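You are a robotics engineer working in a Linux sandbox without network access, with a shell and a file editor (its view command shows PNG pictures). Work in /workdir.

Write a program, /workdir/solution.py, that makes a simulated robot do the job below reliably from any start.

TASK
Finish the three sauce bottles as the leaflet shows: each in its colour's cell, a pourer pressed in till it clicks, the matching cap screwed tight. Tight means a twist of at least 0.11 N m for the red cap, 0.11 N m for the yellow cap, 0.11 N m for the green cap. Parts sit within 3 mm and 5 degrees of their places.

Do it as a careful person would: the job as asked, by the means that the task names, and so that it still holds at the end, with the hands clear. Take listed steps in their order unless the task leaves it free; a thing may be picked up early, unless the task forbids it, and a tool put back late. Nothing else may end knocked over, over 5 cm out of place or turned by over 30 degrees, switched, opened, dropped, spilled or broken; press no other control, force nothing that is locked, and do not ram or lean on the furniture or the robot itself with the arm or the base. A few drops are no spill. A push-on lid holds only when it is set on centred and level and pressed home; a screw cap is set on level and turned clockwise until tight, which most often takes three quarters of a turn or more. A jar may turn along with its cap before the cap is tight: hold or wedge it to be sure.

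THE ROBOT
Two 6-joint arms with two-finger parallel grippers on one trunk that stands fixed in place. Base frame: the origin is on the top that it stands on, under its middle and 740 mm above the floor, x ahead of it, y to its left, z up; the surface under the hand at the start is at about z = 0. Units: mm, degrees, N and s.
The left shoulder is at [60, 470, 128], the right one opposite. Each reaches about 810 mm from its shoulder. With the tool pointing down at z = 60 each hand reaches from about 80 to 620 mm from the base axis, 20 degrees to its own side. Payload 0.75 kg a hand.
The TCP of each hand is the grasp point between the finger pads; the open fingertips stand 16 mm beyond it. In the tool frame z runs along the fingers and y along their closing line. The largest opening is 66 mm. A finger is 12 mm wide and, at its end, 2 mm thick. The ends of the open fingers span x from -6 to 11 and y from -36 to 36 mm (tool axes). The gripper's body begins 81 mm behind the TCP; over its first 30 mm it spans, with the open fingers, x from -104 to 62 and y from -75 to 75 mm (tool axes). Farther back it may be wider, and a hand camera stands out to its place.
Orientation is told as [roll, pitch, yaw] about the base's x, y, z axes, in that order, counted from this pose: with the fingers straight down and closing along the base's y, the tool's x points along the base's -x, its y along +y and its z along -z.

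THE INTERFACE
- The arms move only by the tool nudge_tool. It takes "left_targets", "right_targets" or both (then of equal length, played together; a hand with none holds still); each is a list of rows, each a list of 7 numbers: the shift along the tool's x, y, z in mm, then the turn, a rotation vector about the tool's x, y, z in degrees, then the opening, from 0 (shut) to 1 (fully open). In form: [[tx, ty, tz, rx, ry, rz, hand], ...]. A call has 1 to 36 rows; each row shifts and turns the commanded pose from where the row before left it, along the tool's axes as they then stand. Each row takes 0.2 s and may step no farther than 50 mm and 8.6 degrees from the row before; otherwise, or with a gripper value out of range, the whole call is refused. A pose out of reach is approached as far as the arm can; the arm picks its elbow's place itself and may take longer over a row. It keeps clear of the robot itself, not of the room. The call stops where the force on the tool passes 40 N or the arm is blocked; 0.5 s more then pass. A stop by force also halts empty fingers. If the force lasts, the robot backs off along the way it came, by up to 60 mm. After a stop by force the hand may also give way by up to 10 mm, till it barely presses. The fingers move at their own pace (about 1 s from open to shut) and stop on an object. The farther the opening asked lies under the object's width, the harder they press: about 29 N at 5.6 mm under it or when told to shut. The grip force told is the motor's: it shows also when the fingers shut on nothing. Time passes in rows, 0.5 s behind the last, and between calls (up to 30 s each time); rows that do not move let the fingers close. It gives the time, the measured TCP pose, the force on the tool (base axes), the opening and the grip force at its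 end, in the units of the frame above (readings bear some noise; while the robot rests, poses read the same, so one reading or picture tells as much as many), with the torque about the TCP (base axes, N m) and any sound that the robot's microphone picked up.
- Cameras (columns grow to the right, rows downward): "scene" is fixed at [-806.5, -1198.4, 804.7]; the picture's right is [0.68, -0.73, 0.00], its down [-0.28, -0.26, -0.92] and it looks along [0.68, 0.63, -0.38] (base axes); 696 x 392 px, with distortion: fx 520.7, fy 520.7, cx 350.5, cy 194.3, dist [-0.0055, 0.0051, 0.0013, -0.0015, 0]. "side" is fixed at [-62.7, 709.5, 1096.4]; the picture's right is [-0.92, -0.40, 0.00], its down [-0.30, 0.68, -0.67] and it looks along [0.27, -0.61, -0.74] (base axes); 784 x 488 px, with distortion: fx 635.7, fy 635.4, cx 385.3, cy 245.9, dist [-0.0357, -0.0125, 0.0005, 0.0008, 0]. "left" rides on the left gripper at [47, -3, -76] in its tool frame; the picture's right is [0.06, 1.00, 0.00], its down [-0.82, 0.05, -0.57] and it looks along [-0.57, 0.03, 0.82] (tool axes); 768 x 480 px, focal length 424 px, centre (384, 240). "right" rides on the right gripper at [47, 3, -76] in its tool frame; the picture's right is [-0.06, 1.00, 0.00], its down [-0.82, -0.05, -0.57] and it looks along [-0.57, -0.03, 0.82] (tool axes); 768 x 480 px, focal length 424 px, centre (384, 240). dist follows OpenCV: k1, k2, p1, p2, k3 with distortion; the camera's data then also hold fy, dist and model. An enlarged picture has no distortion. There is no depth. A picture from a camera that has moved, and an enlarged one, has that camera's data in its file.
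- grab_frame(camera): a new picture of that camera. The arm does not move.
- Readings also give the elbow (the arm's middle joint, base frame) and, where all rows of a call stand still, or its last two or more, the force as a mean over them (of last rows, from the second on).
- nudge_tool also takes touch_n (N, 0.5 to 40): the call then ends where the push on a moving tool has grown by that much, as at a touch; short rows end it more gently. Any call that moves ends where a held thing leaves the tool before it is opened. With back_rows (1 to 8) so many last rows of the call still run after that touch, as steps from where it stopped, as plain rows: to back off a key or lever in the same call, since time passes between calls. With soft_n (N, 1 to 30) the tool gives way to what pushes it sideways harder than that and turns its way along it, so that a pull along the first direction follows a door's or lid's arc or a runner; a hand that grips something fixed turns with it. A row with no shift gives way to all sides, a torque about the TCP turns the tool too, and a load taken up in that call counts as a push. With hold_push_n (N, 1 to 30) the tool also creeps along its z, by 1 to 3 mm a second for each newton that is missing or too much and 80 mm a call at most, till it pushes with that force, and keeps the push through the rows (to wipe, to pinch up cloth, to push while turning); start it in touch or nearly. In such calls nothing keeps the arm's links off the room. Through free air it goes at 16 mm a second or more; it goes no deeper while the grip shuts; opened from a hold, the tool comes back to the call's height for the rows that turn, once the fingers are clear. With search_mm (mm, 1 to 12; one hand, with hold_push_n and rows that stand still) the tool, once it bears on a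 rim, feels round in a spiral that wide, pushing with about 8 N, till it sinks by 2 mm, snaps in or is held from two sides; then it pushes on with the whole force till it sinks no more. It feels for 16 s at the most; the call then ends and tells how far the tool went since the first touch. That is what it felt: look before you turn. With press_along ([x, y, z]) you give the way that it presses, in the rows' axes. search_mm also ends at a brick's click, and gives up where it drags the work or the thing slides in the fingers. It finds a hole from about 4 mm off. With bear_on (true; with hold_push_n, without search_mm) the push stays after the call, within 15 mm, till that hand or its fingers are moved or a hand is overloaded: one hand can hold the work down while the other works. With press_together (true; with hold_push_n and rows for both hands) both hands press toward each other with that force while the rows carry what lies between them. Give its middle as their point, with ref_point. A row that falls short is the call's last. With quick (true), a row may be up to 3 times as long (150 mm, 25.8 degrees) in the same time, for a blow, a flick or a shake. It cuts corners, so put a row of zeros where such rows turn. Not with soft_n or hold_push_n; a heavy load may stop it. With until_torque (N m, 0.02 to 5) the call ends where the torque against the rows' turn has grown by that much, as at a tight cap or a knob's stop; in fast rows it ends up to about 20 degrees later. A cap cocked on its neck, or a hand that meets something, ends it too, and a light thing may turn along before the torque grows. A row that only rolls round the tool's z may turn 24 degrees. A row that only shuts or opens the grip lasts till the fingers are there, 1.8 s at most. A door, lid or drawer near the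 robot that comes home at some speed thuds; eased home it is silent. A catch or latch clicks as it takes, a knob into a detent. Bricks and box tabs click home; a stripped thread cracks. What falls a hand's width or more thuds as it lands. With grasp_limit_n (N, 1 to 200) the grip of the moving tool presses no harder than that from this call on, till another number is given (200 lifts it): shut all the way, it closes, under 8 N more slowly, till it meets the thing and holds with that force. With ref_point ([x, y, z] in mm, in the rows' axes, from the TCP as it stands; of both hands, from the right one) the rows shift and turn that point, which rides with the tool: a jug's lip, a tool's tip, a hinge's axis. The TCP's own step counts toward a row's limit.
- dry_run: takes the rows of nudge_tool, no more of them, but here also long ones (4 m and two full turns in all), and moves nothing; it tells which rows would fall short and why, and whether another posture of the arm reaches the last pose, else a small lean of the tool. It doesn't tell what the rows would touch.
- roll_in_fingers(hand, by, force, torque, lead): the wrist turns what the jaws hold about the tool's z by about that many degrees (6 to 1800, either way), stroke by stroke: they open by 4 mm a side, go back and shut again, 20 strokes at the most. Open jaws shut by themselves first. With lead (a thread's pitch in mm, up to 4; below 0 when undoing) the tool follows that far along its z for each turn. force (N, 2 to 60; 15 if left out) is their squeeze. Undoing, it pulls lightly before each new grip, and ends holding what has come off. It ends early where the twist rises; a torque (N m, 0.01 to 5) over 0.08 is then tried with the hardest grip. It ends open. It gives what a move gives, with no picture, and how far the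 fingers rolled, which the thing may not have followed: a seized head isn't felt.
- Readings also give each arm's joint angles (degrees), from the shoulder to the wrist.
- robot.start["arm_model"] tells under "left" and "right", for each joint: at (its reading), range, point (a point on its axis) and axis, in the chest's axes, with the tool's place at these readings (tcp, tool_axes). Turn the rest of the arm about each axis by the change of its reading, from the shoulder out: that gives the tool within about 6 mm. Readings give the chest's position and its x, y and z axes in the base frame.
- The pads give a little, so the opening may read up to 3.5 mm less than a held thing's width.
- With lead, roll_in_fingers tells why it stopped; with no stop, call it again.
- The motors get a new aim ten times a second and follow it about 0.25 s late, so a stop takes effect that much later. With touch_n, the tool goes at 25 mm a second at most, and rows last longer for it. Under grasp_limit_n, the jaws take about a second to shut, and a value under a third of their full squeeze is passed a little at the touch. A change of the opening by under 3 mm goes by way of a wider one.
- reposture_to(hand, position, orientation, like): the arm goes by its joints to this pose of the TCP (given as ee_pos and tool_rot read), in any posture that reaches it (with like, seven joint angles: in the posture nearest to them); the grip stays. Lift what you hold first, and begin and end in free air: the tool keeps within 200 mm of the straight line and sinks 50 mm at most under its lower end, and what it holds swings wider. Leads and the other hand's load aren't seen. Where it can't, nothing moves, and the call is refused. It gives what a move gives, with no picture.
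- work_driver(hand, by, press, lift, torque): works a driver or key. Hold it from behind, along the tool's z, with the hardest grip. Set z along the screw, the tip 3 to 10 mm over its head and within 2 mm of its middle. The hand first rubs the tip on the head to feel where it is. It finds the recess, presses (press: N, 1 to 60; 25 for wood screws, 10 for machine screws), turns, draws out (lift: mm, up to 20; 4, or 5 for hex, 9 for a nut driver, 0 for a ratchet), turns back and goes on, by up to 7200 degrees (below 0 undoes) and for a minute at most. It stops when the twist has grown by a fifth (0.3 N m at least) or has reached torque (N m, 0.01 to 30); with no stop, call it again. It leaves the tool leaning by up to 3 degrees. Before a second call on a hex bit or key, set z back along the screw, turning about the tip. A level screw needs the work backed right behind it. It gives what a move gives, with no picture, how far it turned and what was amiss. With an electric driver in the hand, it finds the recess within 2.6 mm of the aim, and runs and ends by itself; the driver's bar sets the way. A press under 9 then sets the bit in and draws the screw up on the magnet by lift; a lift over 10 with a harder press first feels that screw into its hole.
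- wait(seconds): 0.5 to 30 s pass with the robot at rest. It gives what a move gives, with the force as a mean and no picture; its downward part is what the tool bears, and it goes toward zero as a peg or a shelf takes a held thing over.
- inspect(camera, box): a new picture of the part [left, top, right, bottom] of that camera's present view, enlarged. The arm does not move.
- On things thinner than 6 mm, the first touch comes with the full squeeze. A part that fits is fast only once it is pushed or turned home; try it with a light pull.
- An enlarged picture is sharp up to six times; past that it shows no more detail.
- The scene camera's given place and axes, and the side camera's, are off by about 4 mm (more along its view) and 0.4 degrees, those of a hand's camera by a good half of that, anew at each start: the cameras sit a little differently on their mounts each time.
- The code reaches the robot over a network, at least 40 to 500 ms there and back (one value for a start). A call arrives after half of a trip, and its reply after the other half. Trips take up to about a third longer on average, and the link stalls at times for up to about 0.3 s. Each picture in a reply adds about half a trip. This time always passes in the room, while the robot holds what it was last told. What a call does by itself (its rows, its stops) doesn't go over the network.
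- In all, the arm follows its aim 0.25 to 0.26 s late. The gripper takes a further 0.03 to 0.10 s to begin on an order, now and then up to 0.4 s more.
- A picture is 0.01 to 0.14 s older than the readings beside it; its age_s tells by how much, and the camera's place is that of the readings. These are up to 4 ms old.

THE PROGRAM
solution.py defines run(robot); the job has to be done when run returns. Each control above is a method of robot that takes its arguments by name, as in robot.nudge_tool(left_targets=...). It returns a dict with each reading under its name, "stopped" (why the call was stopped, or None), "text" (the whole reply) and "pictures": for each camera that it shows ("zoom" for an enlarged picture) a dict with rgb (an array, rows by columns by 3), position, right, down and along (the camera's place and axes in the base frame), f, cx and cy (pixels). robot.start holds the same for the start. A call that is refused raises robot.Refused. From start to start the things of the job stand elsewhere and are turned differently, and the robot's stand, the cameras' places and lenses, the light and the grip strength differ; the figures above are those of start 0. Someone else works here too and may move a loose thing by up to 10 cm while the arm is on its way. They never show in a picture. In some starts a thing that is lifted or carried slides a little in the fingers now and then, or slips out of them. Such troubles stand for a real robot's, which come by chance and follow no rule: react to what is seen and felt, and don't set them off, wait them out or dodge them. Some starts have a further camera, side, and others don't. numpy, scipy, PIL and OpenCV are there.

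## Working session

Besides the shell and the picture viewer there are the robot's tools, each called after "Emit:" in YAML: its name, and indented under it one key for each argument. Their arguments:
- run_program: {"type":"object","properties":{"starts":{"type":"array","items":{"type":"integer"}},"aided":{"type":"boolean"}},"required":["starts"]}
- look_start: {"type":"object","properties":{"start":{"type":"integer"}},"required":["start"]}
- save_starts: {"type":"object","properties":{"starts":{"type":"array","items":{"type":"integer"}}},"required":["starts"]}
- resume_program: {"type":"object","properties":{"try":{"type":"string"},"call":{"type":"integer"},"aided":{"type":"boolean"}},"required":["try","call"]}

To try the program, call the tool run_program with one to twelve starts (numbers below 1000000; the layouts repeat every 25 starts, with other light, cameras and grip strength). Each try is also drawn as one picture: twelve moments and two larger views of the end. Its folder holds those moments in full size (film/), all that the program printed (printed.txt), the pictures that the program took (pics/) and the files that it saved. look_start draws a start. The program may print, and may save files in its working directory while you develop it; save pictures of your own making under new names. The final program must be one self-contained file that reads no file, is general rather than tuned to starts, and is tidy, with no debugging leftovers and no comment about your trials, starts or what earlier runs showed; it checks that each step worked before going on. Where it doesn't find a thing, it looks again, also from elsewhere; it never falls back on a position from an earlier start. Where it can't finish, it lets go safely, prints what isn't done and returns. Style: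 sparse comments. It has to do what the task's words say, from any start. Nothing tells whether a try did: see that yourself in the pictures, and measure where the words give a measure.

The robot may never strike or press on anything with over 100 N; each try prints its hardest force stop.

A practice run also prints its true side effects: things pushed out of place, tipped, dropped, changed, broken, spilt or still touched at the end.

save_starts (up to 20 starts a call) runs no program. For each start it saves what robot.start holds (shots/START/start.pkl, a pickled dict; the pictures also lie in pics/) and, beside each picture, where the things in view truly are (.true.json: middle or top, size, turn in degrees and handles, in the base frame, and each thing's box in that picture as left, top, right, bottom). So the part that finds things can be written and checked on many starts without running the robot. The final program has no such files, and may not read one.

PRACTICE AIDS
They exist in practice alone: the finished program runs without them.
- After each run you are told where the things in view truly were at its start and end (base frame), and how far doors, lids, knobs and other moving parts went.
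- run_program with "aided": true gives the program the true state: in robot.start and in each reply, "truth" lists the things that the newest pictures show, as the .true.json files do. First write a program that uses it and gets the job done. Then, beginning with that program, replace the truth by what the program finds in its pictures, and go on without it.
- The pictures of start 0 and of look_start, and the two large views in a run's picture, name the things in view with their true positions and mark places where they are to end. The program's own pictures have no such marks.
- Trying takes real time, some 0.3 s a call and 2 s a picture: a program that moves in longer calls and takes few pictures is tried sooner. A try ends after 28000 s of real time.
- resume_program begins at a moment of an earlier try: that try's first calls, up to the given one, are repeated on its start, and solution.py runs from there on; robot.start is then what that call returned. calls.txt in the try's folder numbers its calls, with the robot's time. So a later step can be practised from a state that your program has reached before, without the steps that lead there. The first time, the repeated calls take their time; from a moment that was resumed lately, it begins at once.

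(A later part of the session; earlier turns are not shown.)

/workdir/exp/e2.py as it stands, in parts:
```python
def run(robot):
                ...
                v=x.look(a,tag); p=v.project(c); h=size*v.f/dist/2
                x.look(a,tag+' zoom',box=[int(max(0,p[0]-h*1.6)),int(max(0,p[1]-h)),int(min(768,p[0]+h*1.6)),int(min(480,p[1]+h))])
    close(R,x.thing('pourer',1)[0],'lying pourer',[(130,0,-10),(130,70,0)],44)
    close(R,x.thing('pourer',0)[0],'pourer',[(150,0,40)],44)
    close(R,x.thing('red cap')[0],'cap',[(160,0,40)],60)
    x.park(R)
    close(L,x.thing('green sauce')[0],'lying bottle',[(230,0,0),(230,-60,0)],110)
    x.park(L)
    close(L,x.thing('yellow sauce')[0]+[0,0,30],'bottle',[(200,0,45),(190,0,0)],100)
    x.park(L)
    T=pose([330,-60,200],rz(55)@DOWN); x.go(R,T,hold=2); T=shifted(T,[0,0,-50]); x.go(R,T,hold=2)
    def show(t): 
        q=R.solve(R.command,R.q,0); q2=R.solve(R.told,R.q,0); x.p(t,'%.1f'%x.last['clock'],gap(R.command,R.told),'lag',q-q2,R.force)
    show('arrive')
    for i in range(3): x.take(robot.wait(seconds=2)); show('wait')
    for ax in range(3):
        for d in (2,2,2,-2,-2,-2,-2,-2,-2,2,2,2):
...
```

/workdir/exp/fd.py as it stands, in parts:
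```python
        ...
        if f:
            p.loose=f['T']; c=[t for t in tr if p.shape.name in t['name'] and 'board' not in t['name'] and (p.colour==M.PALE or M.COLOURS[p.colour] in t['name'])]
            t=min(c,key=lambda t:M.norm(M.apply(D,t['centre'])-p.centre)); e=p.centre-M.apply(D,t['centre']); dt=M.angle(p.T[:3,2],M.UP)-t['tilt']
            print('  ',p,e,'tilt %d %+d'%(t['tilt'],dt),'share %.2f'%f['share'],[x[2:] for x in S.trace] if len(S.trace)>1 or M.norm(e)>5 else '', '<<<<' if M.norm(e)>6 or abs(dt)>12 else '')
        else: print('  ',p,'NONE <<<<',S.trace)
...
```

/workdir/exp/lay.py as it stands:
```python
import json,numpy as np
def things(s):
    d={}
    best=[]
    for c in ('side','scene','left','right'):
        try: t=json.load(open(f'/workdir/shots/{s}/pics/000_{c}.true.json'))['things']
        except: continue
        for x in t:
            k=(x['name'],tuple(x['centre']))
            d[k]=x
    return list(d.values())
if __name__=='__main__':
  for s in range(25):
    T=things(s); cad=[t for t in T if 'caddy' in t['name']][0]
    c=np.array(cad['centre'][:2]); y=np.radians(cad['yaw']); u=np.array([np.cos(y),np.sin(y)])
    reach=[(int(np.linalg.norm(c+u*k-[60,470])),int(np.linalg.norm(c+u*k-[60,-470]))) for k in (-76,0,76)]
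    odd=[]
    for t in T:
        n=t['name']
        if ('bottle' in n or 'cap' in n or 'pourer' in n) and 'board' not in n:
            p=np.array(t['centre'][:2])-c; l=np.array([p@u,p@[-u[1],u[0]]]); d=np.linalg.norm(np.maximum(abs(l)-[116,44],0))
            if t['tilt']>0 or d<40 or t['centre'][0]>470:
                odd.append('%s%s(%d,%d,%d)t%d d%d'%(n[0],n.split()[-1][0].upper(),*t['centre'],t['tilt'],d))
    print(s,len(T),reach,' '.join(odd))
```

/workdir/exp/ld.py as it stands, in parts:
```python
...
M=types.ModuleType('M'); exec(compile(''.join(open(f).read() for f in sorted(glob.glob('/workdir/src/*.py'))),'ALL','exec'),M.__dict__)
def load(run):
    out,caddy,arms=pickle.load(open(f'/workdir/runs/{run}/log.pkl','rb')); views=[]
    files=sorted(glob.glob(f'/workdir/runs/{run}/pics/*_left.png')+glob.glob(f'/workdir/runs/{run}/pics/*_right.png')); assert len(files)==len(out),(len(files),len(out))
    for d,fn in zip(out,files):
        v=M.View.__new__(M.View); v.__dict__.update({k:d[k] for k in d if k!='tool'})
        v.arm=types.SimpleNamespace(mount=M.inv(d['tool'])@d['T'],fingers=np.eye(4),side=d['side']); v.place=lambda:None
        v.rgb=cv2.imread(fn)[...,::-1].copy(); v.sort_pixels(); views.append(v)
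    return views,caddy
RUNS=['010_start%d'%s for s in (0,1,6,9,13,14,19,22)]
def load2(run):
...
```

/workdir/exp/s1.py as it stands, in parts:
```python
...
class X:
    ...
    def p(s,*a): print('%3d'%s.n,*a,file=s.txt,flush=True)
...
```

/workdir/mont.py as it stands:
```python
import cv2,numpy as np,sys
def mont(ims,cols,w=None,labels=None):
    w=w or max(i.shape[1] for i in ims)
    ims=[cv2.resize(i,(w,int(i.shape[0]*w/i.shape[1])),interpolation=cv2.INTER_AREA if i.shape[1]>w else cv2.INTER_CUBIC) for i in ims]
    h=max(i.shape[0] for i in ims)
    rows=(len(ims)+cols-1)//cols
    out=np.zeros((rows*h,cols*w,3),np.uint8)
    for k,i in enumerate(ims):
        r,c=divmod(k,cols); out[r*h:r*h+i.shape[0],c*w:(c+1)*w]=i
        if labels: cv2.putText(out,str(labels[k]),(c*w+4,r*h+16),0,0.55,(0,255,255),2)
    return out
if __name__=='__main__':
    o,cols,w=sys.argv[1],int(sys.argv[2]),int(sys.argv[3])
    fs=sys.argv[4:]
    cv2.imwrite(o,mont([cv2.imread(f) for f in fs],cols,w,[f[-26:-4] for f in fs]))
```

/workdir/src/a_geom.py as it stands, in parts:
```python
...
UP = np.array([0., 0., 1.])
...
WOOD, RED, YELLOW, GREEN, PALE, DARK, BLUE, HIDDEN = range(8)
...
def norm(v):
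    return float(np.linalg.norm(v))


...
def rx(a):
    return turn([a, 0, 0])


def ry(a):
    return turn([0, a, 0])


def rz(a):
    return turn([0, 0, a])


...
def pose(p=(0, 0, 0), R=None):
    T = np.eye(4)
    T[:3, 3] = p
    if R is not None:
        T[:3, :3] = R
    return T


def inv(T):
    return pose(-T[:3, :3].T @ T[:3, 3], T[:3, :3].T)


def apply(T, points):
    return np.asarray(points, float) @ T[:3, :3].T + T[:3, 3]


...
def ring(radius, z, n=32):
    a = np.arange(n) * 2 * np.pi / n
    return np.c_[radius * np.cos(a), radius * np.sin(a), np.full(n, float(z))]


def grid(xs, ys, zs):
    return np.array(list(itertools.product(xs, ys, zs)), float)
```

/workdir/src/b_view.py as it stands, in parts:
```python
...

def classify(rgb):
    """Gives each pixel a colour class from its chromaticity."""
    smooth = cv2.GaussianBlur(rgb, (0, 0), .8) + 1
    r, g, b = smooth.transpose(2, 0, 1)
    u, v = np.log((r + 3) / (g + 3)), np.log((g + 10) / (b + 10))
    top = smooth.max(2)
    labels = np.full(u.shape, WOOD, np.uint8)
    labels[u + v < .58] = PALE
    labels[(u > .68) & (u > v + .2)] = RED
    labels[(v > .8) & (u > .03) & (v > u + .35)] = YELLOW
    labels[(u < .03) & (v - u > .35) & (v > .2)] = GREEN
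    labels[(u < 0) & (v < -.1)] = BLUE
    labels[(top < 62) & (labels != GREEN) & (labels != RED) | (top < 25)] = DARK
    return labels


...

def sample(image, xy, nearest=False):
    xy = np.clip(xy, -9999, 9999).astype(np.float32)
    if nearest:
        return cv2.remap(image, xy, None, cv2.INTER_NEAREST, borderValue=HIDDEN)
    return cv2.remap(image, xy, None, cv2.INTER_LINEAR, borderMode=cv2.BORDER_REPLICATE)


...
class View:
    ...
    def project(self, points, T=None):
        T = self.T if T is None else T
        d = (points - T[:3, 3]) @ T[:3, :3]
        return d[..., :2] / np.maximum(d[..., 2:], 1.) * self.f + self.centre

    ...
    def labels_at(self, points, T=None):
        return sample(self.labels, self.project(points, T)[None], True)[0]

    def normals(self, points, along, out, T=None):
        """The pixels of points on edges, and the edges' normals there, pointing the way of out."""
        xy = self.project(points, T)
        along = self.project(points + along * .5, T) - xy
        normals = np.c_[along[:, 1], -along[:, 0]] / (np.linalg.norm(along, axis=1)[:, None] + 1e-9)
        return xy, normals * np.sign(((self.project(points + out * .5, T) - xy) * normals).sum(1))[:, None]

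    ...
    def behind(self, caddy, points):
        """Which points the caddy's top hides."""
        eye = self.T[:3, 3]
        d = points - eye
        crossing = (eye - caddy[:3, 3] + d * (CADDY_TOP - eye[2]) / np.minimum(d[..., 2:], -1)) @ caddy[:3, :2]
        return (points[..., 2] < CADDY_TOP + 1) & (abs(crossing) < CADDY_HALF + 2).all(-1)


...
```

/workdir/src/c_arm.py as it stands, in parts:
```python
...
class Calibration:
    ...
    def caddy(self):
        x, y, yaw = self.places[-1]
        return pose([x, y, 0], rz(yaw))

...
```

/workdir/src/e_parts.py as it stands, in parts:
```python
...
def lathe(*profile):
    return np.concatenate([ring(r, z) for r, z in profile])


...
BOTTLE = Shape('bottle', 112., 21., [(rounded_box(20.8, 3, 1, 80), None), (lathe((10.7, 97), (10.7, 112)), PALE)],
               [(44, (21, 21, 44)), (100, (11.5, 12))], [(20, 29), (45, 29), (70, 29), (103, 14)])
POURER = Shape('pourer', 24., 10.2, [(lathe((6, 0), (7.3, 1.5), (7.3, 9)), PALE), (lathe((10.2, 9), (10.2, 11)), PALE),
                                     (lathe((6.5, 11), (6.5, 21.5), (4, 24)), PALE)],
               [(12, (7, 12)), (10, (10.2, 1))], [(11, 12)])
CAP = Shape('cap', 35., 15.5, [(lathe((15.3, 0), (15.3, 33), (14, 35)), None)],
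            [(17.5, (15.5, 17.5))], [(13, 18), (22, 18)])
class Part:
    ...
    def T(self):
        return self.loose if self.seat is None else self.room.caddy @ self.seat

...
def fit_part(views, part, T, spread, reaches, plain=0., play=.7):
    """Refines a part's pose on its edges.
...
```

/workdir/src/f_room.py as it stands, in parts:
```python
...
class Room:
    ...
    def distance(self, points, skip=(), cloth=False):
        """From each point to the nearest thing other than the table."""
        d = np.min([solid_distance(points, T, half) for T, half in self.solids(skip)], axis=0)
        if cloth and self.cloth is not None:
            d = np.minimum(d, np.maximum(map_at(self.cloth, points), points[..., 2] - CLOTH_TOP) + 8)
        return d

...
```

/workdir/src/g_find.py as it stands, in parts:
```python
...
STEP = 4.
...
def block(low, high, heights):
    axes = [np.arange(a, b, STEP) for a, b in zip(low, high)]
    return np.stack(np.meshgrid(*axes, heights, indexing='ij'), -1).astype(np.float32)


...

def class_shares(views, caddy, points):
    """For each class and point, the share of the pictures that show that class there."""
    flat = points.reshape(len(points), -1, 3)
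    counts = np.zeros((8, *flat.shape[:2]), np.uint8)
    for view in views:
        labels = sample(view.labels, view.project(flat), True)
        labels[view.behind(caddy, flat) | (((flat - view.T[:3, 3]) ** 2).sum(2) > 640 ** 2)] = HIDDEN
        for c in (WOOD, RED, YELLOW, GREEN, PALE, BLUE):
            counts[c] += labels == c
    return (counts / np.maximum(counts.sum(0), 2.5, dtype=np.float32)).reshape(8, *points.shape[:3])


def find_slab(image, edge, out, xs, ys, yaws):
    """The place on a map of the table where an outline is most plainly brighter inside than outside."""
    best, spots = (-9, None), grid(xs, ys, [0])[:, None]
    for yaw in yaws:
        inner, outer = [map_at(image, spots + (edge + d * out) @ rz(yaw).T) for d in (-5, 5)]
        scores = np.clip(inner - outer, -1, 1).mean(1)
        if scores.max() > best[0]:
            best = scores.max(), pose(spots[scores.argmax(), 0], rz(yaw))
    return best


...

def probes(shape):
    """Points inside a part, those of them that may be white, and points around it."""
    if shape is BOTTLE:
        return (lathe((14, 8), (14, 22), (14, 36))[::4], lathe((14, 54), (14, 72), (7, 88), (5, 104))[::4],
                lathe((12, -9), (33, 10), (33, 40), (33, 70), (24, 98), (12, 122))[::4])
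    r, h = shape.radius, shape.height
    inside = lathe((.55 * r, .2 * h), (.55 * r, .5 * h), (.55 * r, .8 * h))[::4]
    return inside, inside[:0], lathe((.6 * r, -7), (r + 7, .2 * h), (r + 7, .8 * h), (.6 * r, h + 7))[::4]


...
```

```bash
cd /workdir; python3 - <<'E'
s=open('src/g_find.py').read()
s=s.replace('''    for view in views:
        labels = sample(view.labels, view.project(flat), True)
        labels[view.behind(caddy, flat) | (((flat - view.T[:3, 3]) ** 2).sum(2) > 640 ** 2)] = HIDDEN
''','''    for view in views:
        labels = view.labels_at(flat)
        labels[(view.behind(caddy, flat) | (np.linalg.norm(flat[:, :1] * [1, 0, 0] + flat[:1] * [0, 1, 1] - view.T[:3, 3], axis=2) > 640))] = HIDDEN
''') if False else s
a=s.index("def class_shares"); b=s.index("def find_slab")
s=s[:a]+'''def class_shares(views, caddy, points):
    """For each class and point of a block, the share of the pictures that show that class there."""
    counts = np.zeros((8, *points.shape[:3]), np.uint8)
    for view in views:
        ground = points[:, :, 0]
        shown = (np.linalg.norm(ground - view.T[:3, 3], axis=2) < 640) & (view.labels_at(ground) != HIDDEN)
        if shown.any():
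            columns = points[shown].reshape(-1, points.shape[2], 3)
            labels = np.full(points.shape[:3], HIDDEN, np.uint8)
            labels[shown] = np.concatenate([np.where(view.behind(caddy, P), HIDDEN, view.labels_at(P))
                                            for P in np.array_split(columns, len(columns) // 4000 + 1)])
            for c in (WOOD, RED, YELLOW, GREEN, PALE, BLUE):
                counts[c] += labels == c
    return counts / np.maximum(counts.sum(0), 2.5, dtype=np.float32)


'''+s[b:]
a=s.index("def probes")
s=s[:a]+'''def resting_ways(shape):
    """Ways in which a cap or a pourer may stand or lie."""
    if shape is CAP:
        return [np.eye(3)] + [rz(yaw) @ ry(90) for yaw in range(0, 180, 30)]
    return [np.eye(3), rx(180)] + [rz(yaw) @ ry(90) for yaw in range(0, 360, 45)]


# Spots on a bottle's faces: four on the white field, six on the colour.
SKIN = np.array([[rz(90 * k) @ (21, y, z) for z in (52, 66, 74, 30, 12) for y in (-10, 10)] for k in range(4)])


def skin_scores(views, part, poses):
    """How well a bottle's labels and colour show for each of many poses."""
    P = np.einsum('nij,fkj->nfki', poses[:, :3, :3], SKIN) + poses[:, None, None, :3, 3]
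    out = np.einsum('nij,fj->nfi', poses[:, :3, :3], SKIN.mean(1) * [1, 1, 0] / 21)
    hits, seen = np.zeros((2, *P.shape[:3]))
    for view in views:
        sight = view.T[:3, 3] - P[:, :, 0]
        facing = (sight * out).sum(2) > .25 * np.linalg.norm(sight, axis=2)
        labels = view.labels_at(P.reshape(len(P), -1, 3)).reshape(P.shape[:3])
        shown = facing[..., None] & (labels != HIDDEN) & ~view.behind(part.room.caddy, P)
        seen += shown
        hits += shown & (labels == [PALE] * 4 + [part.colour] * 6)
    return np.prod([hits[..., k].sum((1, 2)) / (seen[..., k].sum((1, 2)) + 2)
                    for k in (slice(0, 4), slice(4, 6), slice(6, 10))], axis=0)


def best_fit(views, part, guesses, reaches):
    """Fits from several starts; upright is given the benefit of the doubt."""
    fits = filter(None, [fit_part(views, part, T, (6, 6, 6, 15, 15, 15), reaches) for T in guesses])
    return max(fits, key=lambda fit: fit['share'] + .04 * (fit['T'][2, 2] > .97), default=None)


class Search:
    """Looks for parts in a block of space."""

    def __init__(self, room, views, low, high):
        self.room, self.views = room, views
        self.points = block(low, high, np.arange(2, 72, STEP))
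        self.shares = class_shares(views, room.caddy, self.points)

    def read(self, colour, points):
        cell = ((points - self.points[0, 0, 0]) / STEP).round().astype(int)
        within = ((cell >= 0) & (cell < self.points.shape[:3])).all(-1)
        return (self.shares[colour][tuple(np.moveaxis(cell * within[..., None], -1, 0))] * within).mean(-1)

    def views_of(self, point):
        views = [view for view in self.views if view.labels_at(point[None])[0] != HIDDEN
                 and not view.behind(self.room.caddy, point)]
        return sorted(views, key=lambda view: -norm(view.T[:3, 3] - point))[-6:]

    def seeds(self, part):
        """Places where the part's colour stands out from what is about it."""
        own, n = self.shares[part.colour], 3 if part.shape is POURER else 5
        peak = ndimage.uniform_filter(own, n) - .7 * ndimage.uniform_filter(own, 2 * n + 5, mode='constant')
        tops = (peak == ndimage.maximum_filter(peak, (2 * n + 1, 2 * n + 1, 35))) & (peak > .15)
        spots = self.points[tops].astype(float)
        worth = peak[tops] + .3 * self.read(WOOD, spots[:, None] + ring(part.shape.radius + 14, 0, 12))
        spots = spots[np.argsort(-worth)]
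        return [spot for spot in spots[self.room.distance(spots, [part]) > 0] if len(self.views_of(spot)) > 1]

    def bottle_guess(self, part, seed):
        """The likeliest way for a bottle to rest with its lower half about a seed, and its score."""
        ways = [rz(yaw) for yaw in range(0, 90, 15)]
        ways += [rz(yaw) @ ry(tilt) for yaw in range(0, 360, 12) for tilt in (25, 47, 69, 82, 90, 100)]
        inside, around = lathe((14, 8), (14, 34))[::6], lathe((12, -9), (33, 10), (33, 45))[::6]
        spots = grid(np.arange(-20, 21, 5), np.arange(-20, 21, 5), (0, 10)) + seed * [1, 1, 0]
        poses, scores = [], []
        for R in ways:
            feet = spots - R[:, 2] * [22, 22, 0] - UP * (BOTTLE.pieces[0][0] @ R[2]).min()
            score = self.read(part.colour, feet[:, None] + inside @ R.T)
            score -= .7 * self.read(part.colour, feet[:, None] + around @ R.T)
            poses += [pose(foot, R) for foot in feet[np.argsort(-score)[:12 if R[2, 2] < 1 else 60]]]
        scores = skin_scores(self.views_of(seed), part, np.array(poses))
        return scores.max(), poses[scores.argmax()]

    def find(self, part):
        """The best fit for a part among the things that are not yet known, or None."""
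        if part.shape is BOTTLE:
            guesses = sorted((self.bottle_guess(part, seed) for seed in self.seeds(part)[:8]), key=lambda g: -g[0])
            options = [[T] for _, T in guesses[:3]]
            self.trace.append([round(float(g[0]), 2) for g in guesses])
        else:
            options = [[pose(seed - R @ part.shape.middle, R) for R in resting_ways(part.shape)]
                       for seed in self.seeds(part)[:5]]
        best = dict(share=.36 if part.shape is BOTTLE else .45)
        for guesses in options:
            views = self.views_of(apply(guesses[0], part.shape.middle))
            fit = views and best_fit(views, part, guesses, (8, 5, 3, 2, 1))
            self.trace.append((apply(guesses[0], part.shape.middle).round(), len(views), fit and round(float(fit['share']), 2)))
            if fit and fit['share'] > best['share']:
                best = fit if self.room.distance(apply(fit['T'], part.shape.middle), [part]) > 3 else best
            if best['share'] > .55:
                break
        return best.get('T')


'''
open('src/g_find.py','w').write(s)
s=open('src/b_view.py').read()
s=s.replace("        return sample(self.labels, self.project(points, T)[None], True)[0]","        xy = self.project(points, T)\n        return sample(self.labels, xy.reshape(-1, xy.shape[-2], 2), True).reshape(xy.shape[:-1])")
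open('src/b_view.py','w').write(s)
s=open('exp/fd.py').read()
s=s.replace("if f:\n            p.loose=f['T']","if f is not None:\n            p.loose=f").replace("'share %.2f'%f['share'],[x[2:] for x in S.trace] if len(S.trace)>1 or M.norm(e)>5 else ''","[x[2] if isinstance(x,tuple) else x[:3] for x in S.trace]")
open('exp/fd.py','w').write(s)
E
OMP_NUM_THREADS=1 python3 exp/fd.py 0 6 14 9 > v/o1.txt 2>&1 & OMP_NUM_THREADS=1 python3 exp/fd.py 1 13 19 22 > v/o2.txt 2>&1; wait; cat v/o1.txt v/o2.txt | grep -v leaflet | cut -c1-220
```

```text
   red bottle NONE <<<< [[0.23, 0.22, 0.16, 0.15, 0.09, 0.08, 0.07, 0.0], (array([315., 473.,  25.]), 6, 0.11), (array([341., 472.,  25.]), 6, 0.09), (array([319., 522.,  21.]), 6, 0.13)]
   yellow bottle [-0.32  0.88  0.4 ] tilt 0 +0 [[0.62, 0.01, 0.01], 0.73] 
   green bottle [-0.91 -0.88 -0.42] tilt 90 +0 [[0.47, 0.21, 0.15], 0.49, 0.1, []] 
   red cap [ 0.38 -0.67  0.22] tilt 0 +0 [0.85] 
   yellow cap NONE <<<< [(array([560., 308.,  26.]), 6, 0.07), (array([560., 352.,   2.]), 6, 0.06), (array([ 536., -168.,   70.]), 6, 0.18), (array([596., 192.,   2.]), 6, None), (array([672., -64.,   6.]), 6, 0.11)]
   green cap [ 0.71 -0.53  0.2 ] tilt 21 +0 [0.79] 
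   white pourer [1.98 0.62 0.57] tilt 109 +1 [0.77] 
   white pourer [-0.06  0.46  1.65] tilt 0 +6 [0.77, 0.76] 
   white pourer [ 0.87 -0.52  0.65] tilt 0 +1 [0.77, 0.76] 
   time 5.3 1.7 20.5
   red bottle NONE <<<< [[0.42, 0.26, 0.26, 0.24, 0.19, 0.1, 0.0, 0.0], (array([353., 514.,  28.]), 6, 0.25), (array([315., 582.,  31.]), 4, 0.15), (array([331., 576.,  28.]), 4, 0.11)]
   yellow bottle [0.36 0.04 0.29] tilt 0 +0 [[0.49, 0.05, 0.02], 0.6] 
   green bottle NONE <<<< [[0.07, 0.05, 0.04, 0.02, 0.02, 0.02, 0.02, 0.0], (array([331.,  43.,  55.]), 6, 0.04), (array([181., 175.,  63.]), 6, 0.08), (array([329., -36.,  65.]), 6, 0.05)]
   red cap [-0.9  -0.12  0.44] tilt 0 +0 [0.8] 
   yellow cap [-0.25 -0.02  0.48] tilt 0 +0 [0.89] 
   green cap [-0.11 -0.12  0.8 ] tilt 0 +0 [0.8] 
   white pourer [-1.19 -0.32  1.92] tilt 0 +3 [0.72] 
   white pourer [-0.87 -0.23  0.56] tilt 0 +0 [0.68] 
   white pourer [-0.13 -0.16  0.75] tilt 0 +1 [0.69] 
   time 5.5 1.7 19.6
   red bottle [ 0.44  0.01 -0.65] tilt 48 +0 [[0.25, 0.25, 0.23], 0.08, 0.67] 
   yellow bottle NONE <<<< [[0.54, 0.12, 0.06, 0.04, 0.03, 0.01, 0.01, 0.0], (array([338., 395.,  25.]), 6, 0.32), (array([301.,  20.,  35.]), 0, []), (array([466., -56.,  49.]), 6, 0.06)]
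   green bottle [-0.12  0.41  0.02] tilt 0 +0 [[0.25, 0.16, 0.03], 0.62] 
   red cap [ 0.55 -0.42  0.63] tilt 0 +0 [0.86] 
   yellow cap [ 0.41 -0.13 -0.01] tilt 0 +0 [0.91] 
   green cap [0.11 0.06 0.34] tilt 0 +0 [0.87] 
   white pourer [0.17 0.08 0.66] tilt 0 +4 [0.76] 
   white pourer [-0.03  0.07  0.46] tilt 0 +1 [0.77] 
   white pourer [-0.18  0.05  1.4 ] tilt 0 +1 [0.65] 
   time 6.3 2.3 21.0
   red bottle [0.49 0.54 0.56] tilt 0 +0 [[0.3, 0.24, 0.19], 0.61] 
   yellow bottle [ 1.48  1.83 -0.52] tilt 90 +0 [[0.58, 0.19, 0.02], 0.77] 
   green bottle NONE <<<< [[0.39, 0.14, 0.08, 0.08, 0.05, 0.03, 0.02, 0.01], (array([304., 380.,  31.]), 6, 0.28), (array([299., 382.,  65.]), 6, 0.1), (array([257., -96.,  28.]), 0, [])]
   red cap [ 1.19 -0.12  0.72] tilt 0 +0 [0.87] 
   yellow cap NONE <<<< [(array([332., 344.,  10.]), 6, 0.31), (array([ 376., -200.,   70.]), 6, None), (array([ 520., -128.,   70.]), 6, 0.16), (array([ 644., -176.,    2.]), 6, None)]
   green cap [0.96 0.05 0.86] tilt 0 +0 [0.78] 
   white pourer [0.28 0.48 2.31] tilt 0 +1 [0.76] 
   white pourer [0.53 0.84 1.38] tilt 0 +1 [0.68] 
   white pourer [0.53 0.66 1.63] tilt 0 +7 [0.65] 
   time 5.3 1.8 21.1
   red bottle [ 0.39 -0.19  0.72] tilt 0 +0 [[0.49, 0.26, 0.26], 0.66] 
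   yellow bottle [ 0.46 -0.03  0.24] tilt 0 +0 [[0.2, 0.02, 0.02], 0.68] 
   green bottle [-0.12 -0.18  0.62] tilt 0 +0 [[0.14, 0.12, 0.04], [], 0.57] 
   red cap [ 0.79 -0.1  -0.46] tilt 0 +0 [0.87] 
   yellow cap [-0.14  0.35 -0.13] tilt 0 +0 [0.79] 
   green cap [0.59 0.03 0.6 ] tilt 90 +0 [0.78] 
   white pourer [ 0.86 -0.07 -0.25] tilt 0 +7 [0.75] 
   white pourer [ 1.25  0.4  -0.37] tilt 69 +1 [0.79] 
   white pourer NONE <<<< [(array([332., 568.,   2.]), 6, 0.36), (array([ 376., -500.,    2.]), 6, 0.21), (array([ 444., -456.,    2.]), 6, 0.23), (array([ 444., -364.,   14.]), 6, 0.25), (array([ 328., -376.,    2.]), 6
   time 5.3 1.7 20.8
   red bottle [0.95 0.26 0.69] tilt 0 +0 [[0.24, 0.23, 0.21], 0.08, 0.67] 
   yellow bottle [ 0.68 -0.8   0.4 ] tilt 90 +0 [[0.6, 0.05, 0.04], 0.66] 
   green bottle NONE <<<< [[0.14, 0.1, 0.04, 0.02, 0.02, 0.01, 0.01, 0.0], (array([312., -35.,  35.]), 0, []), (array([310., -43.,  53.]), 6, 0.12), (array([189., 277.,  59.]), 6, 0.09)]
   red cap [-1.63  0.21  0.6 ] tilt 90 +0 [0.87] 
   yellow cap [-1.78  0.76  0.17] tilt 0 +0 [0.84] 
   green cap [-2.41  1.05 -0.07] tilt 0 +0 [0.86] 
   white pourer [-1.36  0.09  0.99] tilt 0 +0 [0.73] 
   white pourer [-1.79 -0.51  1.28] tilt 0 +5 [0.76] 
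   white pourer [-2.05  0.81  0.89] tilt 0 +0 [0.73] 
   time 5.4 1.8 19.4
   red bottle [0.35 0.07 0.04] tilt 0 +0 [[0.22, 0.21, 0.17], 0.48, 0.06, 0.06] 
   yellow bottle NONE <<<< [[0.06, 0.03, 0.03, 0.03, 0.03, 0.01, 0.01, 0.01], (array([404.,  48.,  55.]), 6, 0.06), (array([ 535., -227.,   69.]), 5, 0.08), (array([324., 238.,  53.]), 6, 0.06)]
   green bottle NONE <<<< [[0.06, 0.03, 0.03, 0.02, 0.02, 0.01, 0.0, 0.0], (array([367., 201.,  63.]), 6, 0.08), (array([413.,  64.,  63.]), 6, 0.04), (array([ 531., -271.,   69.]), 4, 0.07)]
   red cap [-0.76 -0.56  0.06] tilt 90 -1 [0.85] 
   yellow cap [-0.78 -0.76  0.38] tilt 0 +0 [0.79] 
   green cap [-0.17 -0.79  0.84] tilt 0 +0 [0.83] 
   white pourer [-1.67 -0.99  1.1 ] tilt 0 +5 [0.77] 
   white pourer [-2.71 -1.03  1.98] tilt 4 -3 [0.73] 
   white pourer [-1.1   0.73  1.82] tilt 0 +10 [0.67] 
   time 6.0 1.9 21.2
   red bottle [-0.48 -0.51  0.47] tilt 0 +0 [[0.21, 0.2, 0.16], 0.1, 0.14, 0.57] 
   yellow bottle [-0.85  0.04  0.53] tilt 0 +0 [[0.59, 0.05, 0.04], 0.62] 
   green bottle [-1.56 -1.63 -0.21] tilt 90 +0 [[0.33, 0.11, 0.08], 0.65] 
   red cap [ 1.79 -0.82  0.58] tilt 0 +0 [0.87] 
   yellow cap [2.44 0.6  1.18] tilt 90 +0 [0.81] 
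   green cap [ 0.14 -0.53  0.68] tilt 0 +0 [0.77] 
   white pourer [0.41 0.25 1.17] tilt 0 +1 [0.81] 
   white pourer [-0.26  0.4   1.07] tilt 0 +5 [0.77] 
   white pourer [0.94 0.57 0.86] tilt 0 +0 [0.73] 
   time 5.4 1.8 21.4
```

```bash
cd /workdir; cat > exp/crop.py <<'E'
from ld import *
rows=[]
for a in sys.argv[1:]:
    s,name=a.split(':'); views,caddy=load('010_start'+s); tr=things(int(s)); cad=[t for t in tr if 'caddy' in t['name']][0]
    D=caddy@M.inv(M.pose([*cad['centre'][:2],0],M.rz(cad['yaw']))); t=[t for t in tr if name.replace('_',' ') in t['name']][0]; c=M.apply(D,t['centre']); print(t)
    vs=sorted([v for v in views if v.labels_at(c[None])[0]!=M.HIDDEN],key=lambda v:M.norm(v.T[:3,3]-c))[:5]; ims=[]
    for v in vs:
        xy=v.project(c); im=cv2.getRectSubPix(v.rgb[...,::-1].copy(),(200,200),tuple(map(float,xy))); ims.append(im)
    ims+=[ims[0]*0]*(5-len(ims)); rows+=ims
cv2.imwrite('v/a.jpg',mont(rows,5,290))
E
python3 exp/crop.py 9:green_sauce 6:red_sauce 19:green_sauce 0:yellow_cap
```

```text
{'name': 'green sauce bottle', 'centre': [312.0, 382.0, 28.0], 'size': [42.0, 42.0, 112.0], 'yaw': -179.0, 'tilt': 90, 'foot_top_z': [-2.0, 58.0]}
{'name': 'red sauce bottle', 'centre': [355.0, 512.0, 28.0], 'size': [42.0, 42.0, 112.0], 'yaw': 178.0, 'tilt': 90, 'foot_top_z': [-2.0, 58.0]}
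{'name': 'green sauce bottle', 'centre': [343.0, 201.0, 66.0], 'size': [42.0, 42.0, 112.0], 'yaw': 142.0, 'tilt': 0, 'foot_top_z': [10.0, 122.0]}
{'name': 'yellow cap', 'centre': [380.0, -322.0, 28.0], 'size': [31.0, 31.0, 35.0], 'yaw': -70.0, 'tilt': 0, 'foot_top_z': [10.0, 45.0], 'box': [287, 38, 341, 98]}
```

View /workdir/v/a.jpg

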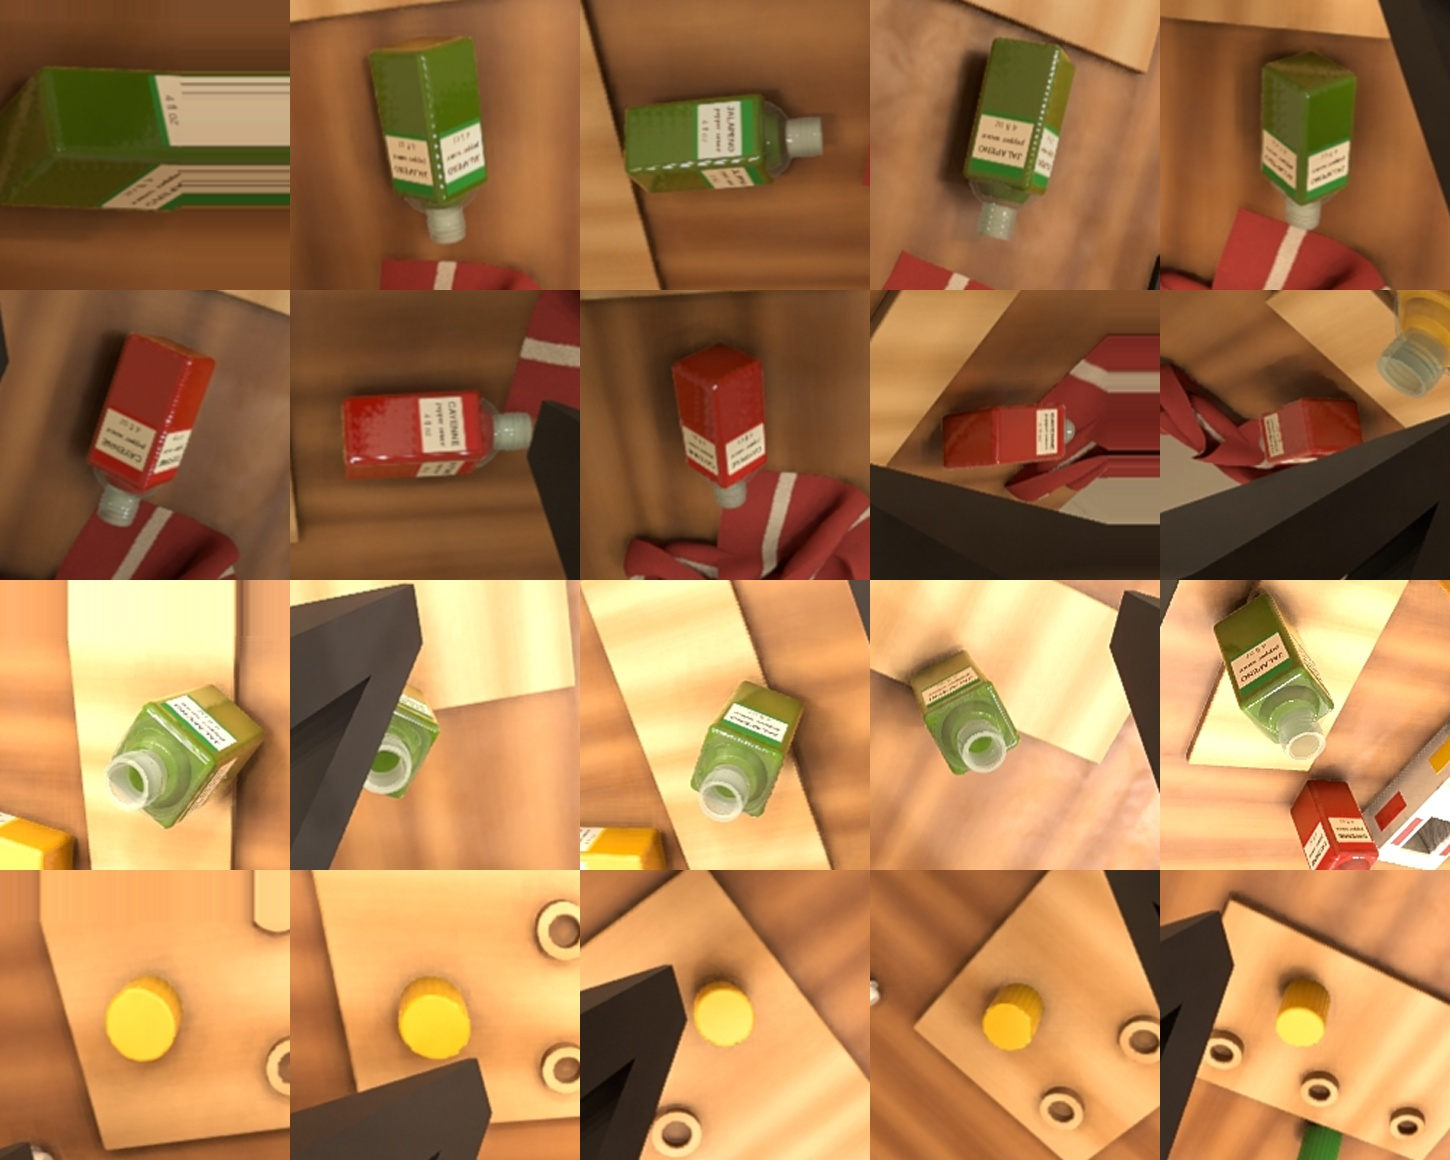

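```bash
cd /workdir; cat > exp/cs.py <<'E'
from ld import *
for run in RUNS:
    s=int(run.split('start')[1]); views,caddy=load(run); tr=things(s); cad=[t for t in tr if 'caddy' in t['name']][0]
    D=caddy@M.inv(M.pose([*cad['centre'][:2],0],M.rz(cad['yaw'])))
    for side in ('left','right'):
        o=[]
        for name,pts in (('board',[(0,0,5),(20,30,5),(-20,-30,5)]),('caddy',[(38,0,23),(-38,0,23),(38,30,23)]),('pourer',[(0,0,0)]),('yellow cap',[(0,0,14)]),('yellow sauce',[(0,0,-10),(0,0,22)])):
            C=[]
            for t in tr:
                if name in t['name']:
                    P=M.apply(D,M.apply(M.pose(t['centre'],M.rz(t['yaw'])),pts))
                    for v in views:
                        if v.side==side and M.norm(v.T[:3,3]-P[0])<520:
                            ok=v.labels_at(P)!=M.HIDDEN; C+=list(M.sample(cv2.GaussianBlur(v.rgb,(0,0),1.5),v.project(P)[None])[0][ok])
            if C:
                C=np.array(C); C=C[np.argsort(C.astype(int).sum(1))]; o.append('%s %s %s'%(name[:8],tuple(map(int,C[len(C)//3])),tuple(map(int,C[-1-len(C)//10]))))
        print(s,side[0],' | '.join(o).replace(', ',','))
E
python3 exp/cs.py
```

```text
0 l board (225,115,92) (255,220,147) | caddy (247,234,209) (255,255,252) | pourer (164,132,107) (245,232,211) | yellow s (244,164,18) (253,193,76)
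0 r board (237,159,88) (255,223,151) | caddy (255,255,243) (255,255,255) | pourer (230,206,171) (254,253,245) | yellow c (255,224,65) (255,255,95) | yellow s (248,201,106) (251,236,185)
1 l board (173,122,71) (197,143,88) | caddy (213,185,155) (240,206,174) | pourer (160,102,34) (162,139,114) | yellow c (230,171,20) (244,181,24) | yellow s (166,108,31) (191,131,42)
1 r board (194,139,82) (216,160,100) | caddy (230,205,172) (249,226,195) | pourer (195,171,140) (239,215,179) | yellow c (223,179,72) (247,198,71) | yellow s (180,118,3) (200,144,57)
6 l board (187,137,77) (204,156,95) | caddy (217,198,167) (228,216,186) | pourer (147,125,97) (221,208,180) | yellow c (216,165,20) (220,176,45) | yellow s (155,115,50) (165,139,102)
6 r board (191,137,79) (214,162,100) | caddy (213,192,159) (252,227,189) | pourer (170,150,124) (228,202,165) | yellow c (228,174,23) (240,183,22) | yellow s (188,131,41) (185,156,112)
9 l board (194,135,73) (218,163,100) | caddy (212,199,172) (220,213,198) | pourer (173,144,116) (185,153,123) | yellow s (238,159,39) (231,211,171)
9 r board (192,138,77) (223,170,101) | caddy (219,213,186) (247,248,226) | pourer (192,172,137) (217,218,195) | yellow c (211,161,28) (249,202,59)
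13 l board (206,146,89) (230,174,111) | caddy (229,216,194) (241,231,210) | pourer (184,152,124) (194,164,134) | yellow c (228,192,75) (255,214,74) | yellow s (224,150,37) (215,198,162)
13 r board (229,164,97) (255,189,118) | caddy (254,220,181) (255,255,225) | pourer (179,146,113) (249,246,223) | yellow c (255,195,22) (255,235,114)
14 l board (169,128,79) (214,166,105) | caddy (205,187,159) (236,220,190) | pourer (153,133,105) (224,209,179) | yellow c (216,172,16) (231,184,12) | yellow s (184,129,32) (223,187,121)
14 r board (184,123,67) (218,156,92) | caddy (217,184,152) (234,204,172) | pourer (160,127,99) (233,198,163) | yellow c (226,162,15) (249,181,12)
19 l board (255,219,145) (255,255,193) | caddy (255,148,136) (255,255,255) | yellow s (236,185,102) (252,252,220)
19 r board (231,168,100) (255,191,118) | caddy (254,240,208) (255,255,247) | pourer (186,156,123) (236,213,179) | yellow c (255,216,77) (255,230,113) | yellow s (248,178,58) (252,245,224)
22 l board (209,152,92) (254,192,121) | caddy (245,226,196) (255,244,214) | pourer (184,155,125) (245,234,209) | yellow s (222,142,1) (228,170,89)
22 r board (209,145,84) (244,184,121) | caddy (230,210,186) (254,241,212) | pourer (183,161,140) (244,228,206) | yellow c (225,167,26) (254,218,98) | yellow s (159,131,101) (180,149,115)
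```

```bash
cd /workdir; python3 - <<'E'
s=open('src/b_view.py').read()
a=s.index("def classify"); b=s.index("def sample")
s=s[:a]+'''def tones(rgb):
    """Red against green, green against blue, brightest and dimmest channel; overexposure is made up for."""
    r, g, b = np.moveaxis(rgb, -1, 0)
    g = g + 45 * np.clip((g - 247) / 7, 0, 1)
    r = r + np.maximum(1.25 * g - r, 0) * np.clip((r - 247) / 7, 0, 1)
    return (np.log((r + 4) / (g + 4)), np.log((g + 11) / (b + 11)),
            np.maximum(np.maximum(r, g), b), np.minimum(np.minimum(r, g), b))


def classify(rgb):
    """Gives each pixel a colour class."""
    u, v, top, _ = tones(cv2.GaussianBlur(rgb, (0, 0), .8))
    labels = np.full(u.shape, WOOD, np.uint8)
    labels[u + v < .58] = PALE
    labels[(u > .68) & (u > v + .2)] = RED
    labels[(v > .68) & (v > u + .38)] = YELLOW
    labels[(u < .08) & (v > u + .35) & (v > .2)] = GREEN
    labels[(u < 0) & (v < -.1)] = BLUE
    labels[(top < 62) & (labels != GREEN) & (labels != RED) | (top < 25)] = DARK
    return labels


def likeness(rgb, colours):
    """How well each row of pixels suits its class, from 0 to 1."""
    u, v, top, low = tones(rgb)
    suits = [np.minimum((.85 - np.log((top + 10) / (low + 10))) / .4, (top - 35) / 40),
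             np.minimum(u - .55, u - v - .05) / .25,
             np.minimum(np.minimum(v - .5, v - u - .2), 2 * u + .2) / .3,
             np.minimum(.28 - u, v - u - .2) / .3]
    return np.clip(np.select([colours[:, None] == c for c in (PALE, RED, YELLOW, GREEN)], suits), 0, 1)


'''+s[b:]
open('src/b_view.py','w').write(s)
s=open('src/g_find.py').read()
s=s.replace("np.arange(2, 72, STEP)","np.arange(2, 124, STEP)").replace("(2 * n + 1, 2 * n + 1, 35)","(2 * n + 1, 2 * n + 1, 61)")
s=s.replace('''        tops = (peak''','''        peak[:, :, 23 if part.shape is BOTTLE else 17:] = 0
        tops = (peak''')
s=s.replace("spots[self.room.distance(spots, [part]) > 0]","spots[self.room.distance(spots + UP * 12, [part]) > 1]")
a=s.index("    def bottle_guess"); b=s.index("        best = dict(share")
s=s[:a]+'''    def bottle_guesses(self, part, seed):
        """The likeliest ways for a bottle to stand or lie at a seed."""
        core, neck = lathe((13, 10), (13, 34), (13, 78))[::6], lathe((5, 104))[::8]
        around = lathe((12, -9), (33, 10), (33, 45), (33, 76))[::6]
        spots = grid(np.arange(-20, 21, 5), np.arange(-20, 21, 5), (0, 10)) + seed * [1, 1, 0]

        def placings(R, count):
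            feet = spots - R[:, 2] * [22, 22, 0] - UP * (BOTTLE.pieces[0][0] @ R[2]).min()
            inside, top, outside = [feet[:, None] + points @ R.T for points in (core, neck, around)]
            score = self.read(part.colour, inside) + .5 * self.read(PALE, top) - .7 * self.read(part.colour, outside)
            return [pose(foot, R) for foot in feet[np.argsort(-score)[:count]]]

        lying = [ry(tilt) for tilt in (25, 47, 69, 90, 100)] + [ry(90) @ rz(45)]
        lying = np.array([T for yaw in range(0, 360, 12) for R in lying for T in placings(rz(yaw) @ R, 6)])
        likeliest = lying[np.argsort(-skin_scores(self.views_of(seed), part, lying))[:3]]
        return [placings(rz(yaw), 1)[0] for yaw in (0, 30, 60)] + list(likeliest)

    def find(self, part):
        """The pose of a part among the things that are not yet known, or None."""
'''+s[b:]
s=s.replace('''        for guesses in options:
            views = self.views_of(apply(guesses[0], part.shape.middle))
''','''        for seed in self.seeds(part)[:8]:
            if part.shape is BOTTLE:
                guesses = self.bottle_guesses(part, seed)
            else:
                guesses = [pose(seed - R @ part.shape.middle, R) for R in resting_ways(part.shape)]
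            views = self.views_of(seed)
''').replace("fit = views and best_fit","fit = best_fit").replace("apply(guesses[0], part.shape.middle).round()","seed").replace("if best['share'] > .55:","if best['share'] > (.48 if part.shape is BOTTLE else .6):")
open('src/g_find.py','w').write(s)
E
OMP_NUM_THREADS=1 python3 exp/fd.py 0 6 14 9 > v/o1.txt 2>&1 & OMP_NUM_THREADS=1 python3 exp/fd.py 1 13 19 22 > v/o2.txt 2>&1; wait; cat v/o1.txt v/o2.txt | grep -E "bottle|<<<|time|Err|, .*\]  *$" | grep -v leaflet| cut -c1-260
```

```text
   red bottle [-0.75 -0.01  0.51] tilt 0 +0 [0.06, 0.13, 0.12, 0.1, 0.06, 0.63] 
   yellow bottle [-0.5   0.8   0.49] tilt 0 +0 [0.1, 0.72] 
   green bottle [-1.36 -0.1  -1.43] tilt 90 +0 [0.17, 0.52] 
   time 8.5 4.6 29.0
   red bottle [0.89 0.32 0.06] tilt 90 +0 [0.06, 0.72] 
   yellow bottle [0.21 0.35 0.1 ] tilt 0 +0 [0.08, 0.69] 
   green bottle [-0.13  0.25  0.09] tilt 0 +0 [0.06, 0.54] 
   white pourer [-0.13 -0.16  0.75] tilt 0 +1 [0.68, 0.69] 
   time 8.8 4.3 20.7
   red bottle [ 0.44  0.01 -0.65] tilt 48 +0 [0.04, 0.15, 0.07, 0.21, 0.11, 0.07, 0.67] 
   yellow bottle [0.43 1.03 0.27] tilt 90 +0 [0.08, 0.78] 
   green bottle [ 0.07  0.33 -0.06] tilt 0 +0 [0.07, 0.64] 
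   time 7.2 3.9 29.6
   red bottle [0.48 0.52 0.62] tilt 0 +0 [0.07, 0.12, 0.19, 0.12, 0.61] 
   yellow bottle [ 1.19  1.78 -0.23] tilt 90 +0 [0.08, 0.74] 
   green bottle [-0.21  1.26 -0.3 ] tilt 90 +0 [0.14, 0.65] 
   time 7.6 4.0 23.8
   red bottle [ 0.4  -0.19  0.74] tilt 0 +0 [0.08, 0.13, 0.12, 0.66] 
   yellow bottle [ 0.59 -0.06  0.48] tilt 0 +0 [0.06, 0.75] 
   green bottle [ 0.01 -0.08  0.05] tilt 0 +0 [0.12, 0.62] 
   white pourer [0.03 0.31 0.92] tilt 0 +1 [0.36, 0.21, 0.23, 0.25, 0.23, 0.65] 
   time 8.6 4.4 33.2
   red bottle [0.93 0.26 0.68] tilt 0 +0 [0.15, 0.12, 0.1, 0.11, 0.06, 0.1, 0.06, 0.67] 
   yellow bottle [ 0.76 -0.45  0.34] tilt 90 +0 [0.07, 0.77] 
   green bottle [0.58 0.9  0.47] tilt 0 +0 [0.1, 0.63] 
   time 8.1 4.0 28.0
   red bottle [ 0.46  0.06 -0.02] tilt 0 +0 [0.11, 0.05, 0.09, 0.05, 0.06, 0.09, 0.09, 0.48] 
   yellow bottle [ 2.55  1.43 -3.92] tilt 90 +0 [0.11, 0.39, 0.23, 0.15, 0.31, 0.05, 0.04, 0.06] 
   green bottle NONE <<<< [(array([ 392., -144.,    2.]), 6, 0.1), (array([348., 220.,  70.]), 6, 0.12), (array([372., 284.,  38.]), 6, 0.08), (array([ 424., -192.,   90.]), 6, 0.03), (array([384., 328.,   2.]), 6, 0.02), (array([ 320., -168.,   74.]), 6, 0.03
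   time 7.6 3.5 50.6
   red bottle [-0.8  -0.85 -0.08] tilt 0 +0 [0.06, 0.12, 0.2, 0.57] 
   yellow bottle [-0.64  0.87 -0.23] tilt 0 +3 [0.09, 0.61] 
   green bottle [-1.6  -1.58 -0.03] tilt 90 +0 [0.09, 0.69] 
   time 6.7 2.8 15.5
```

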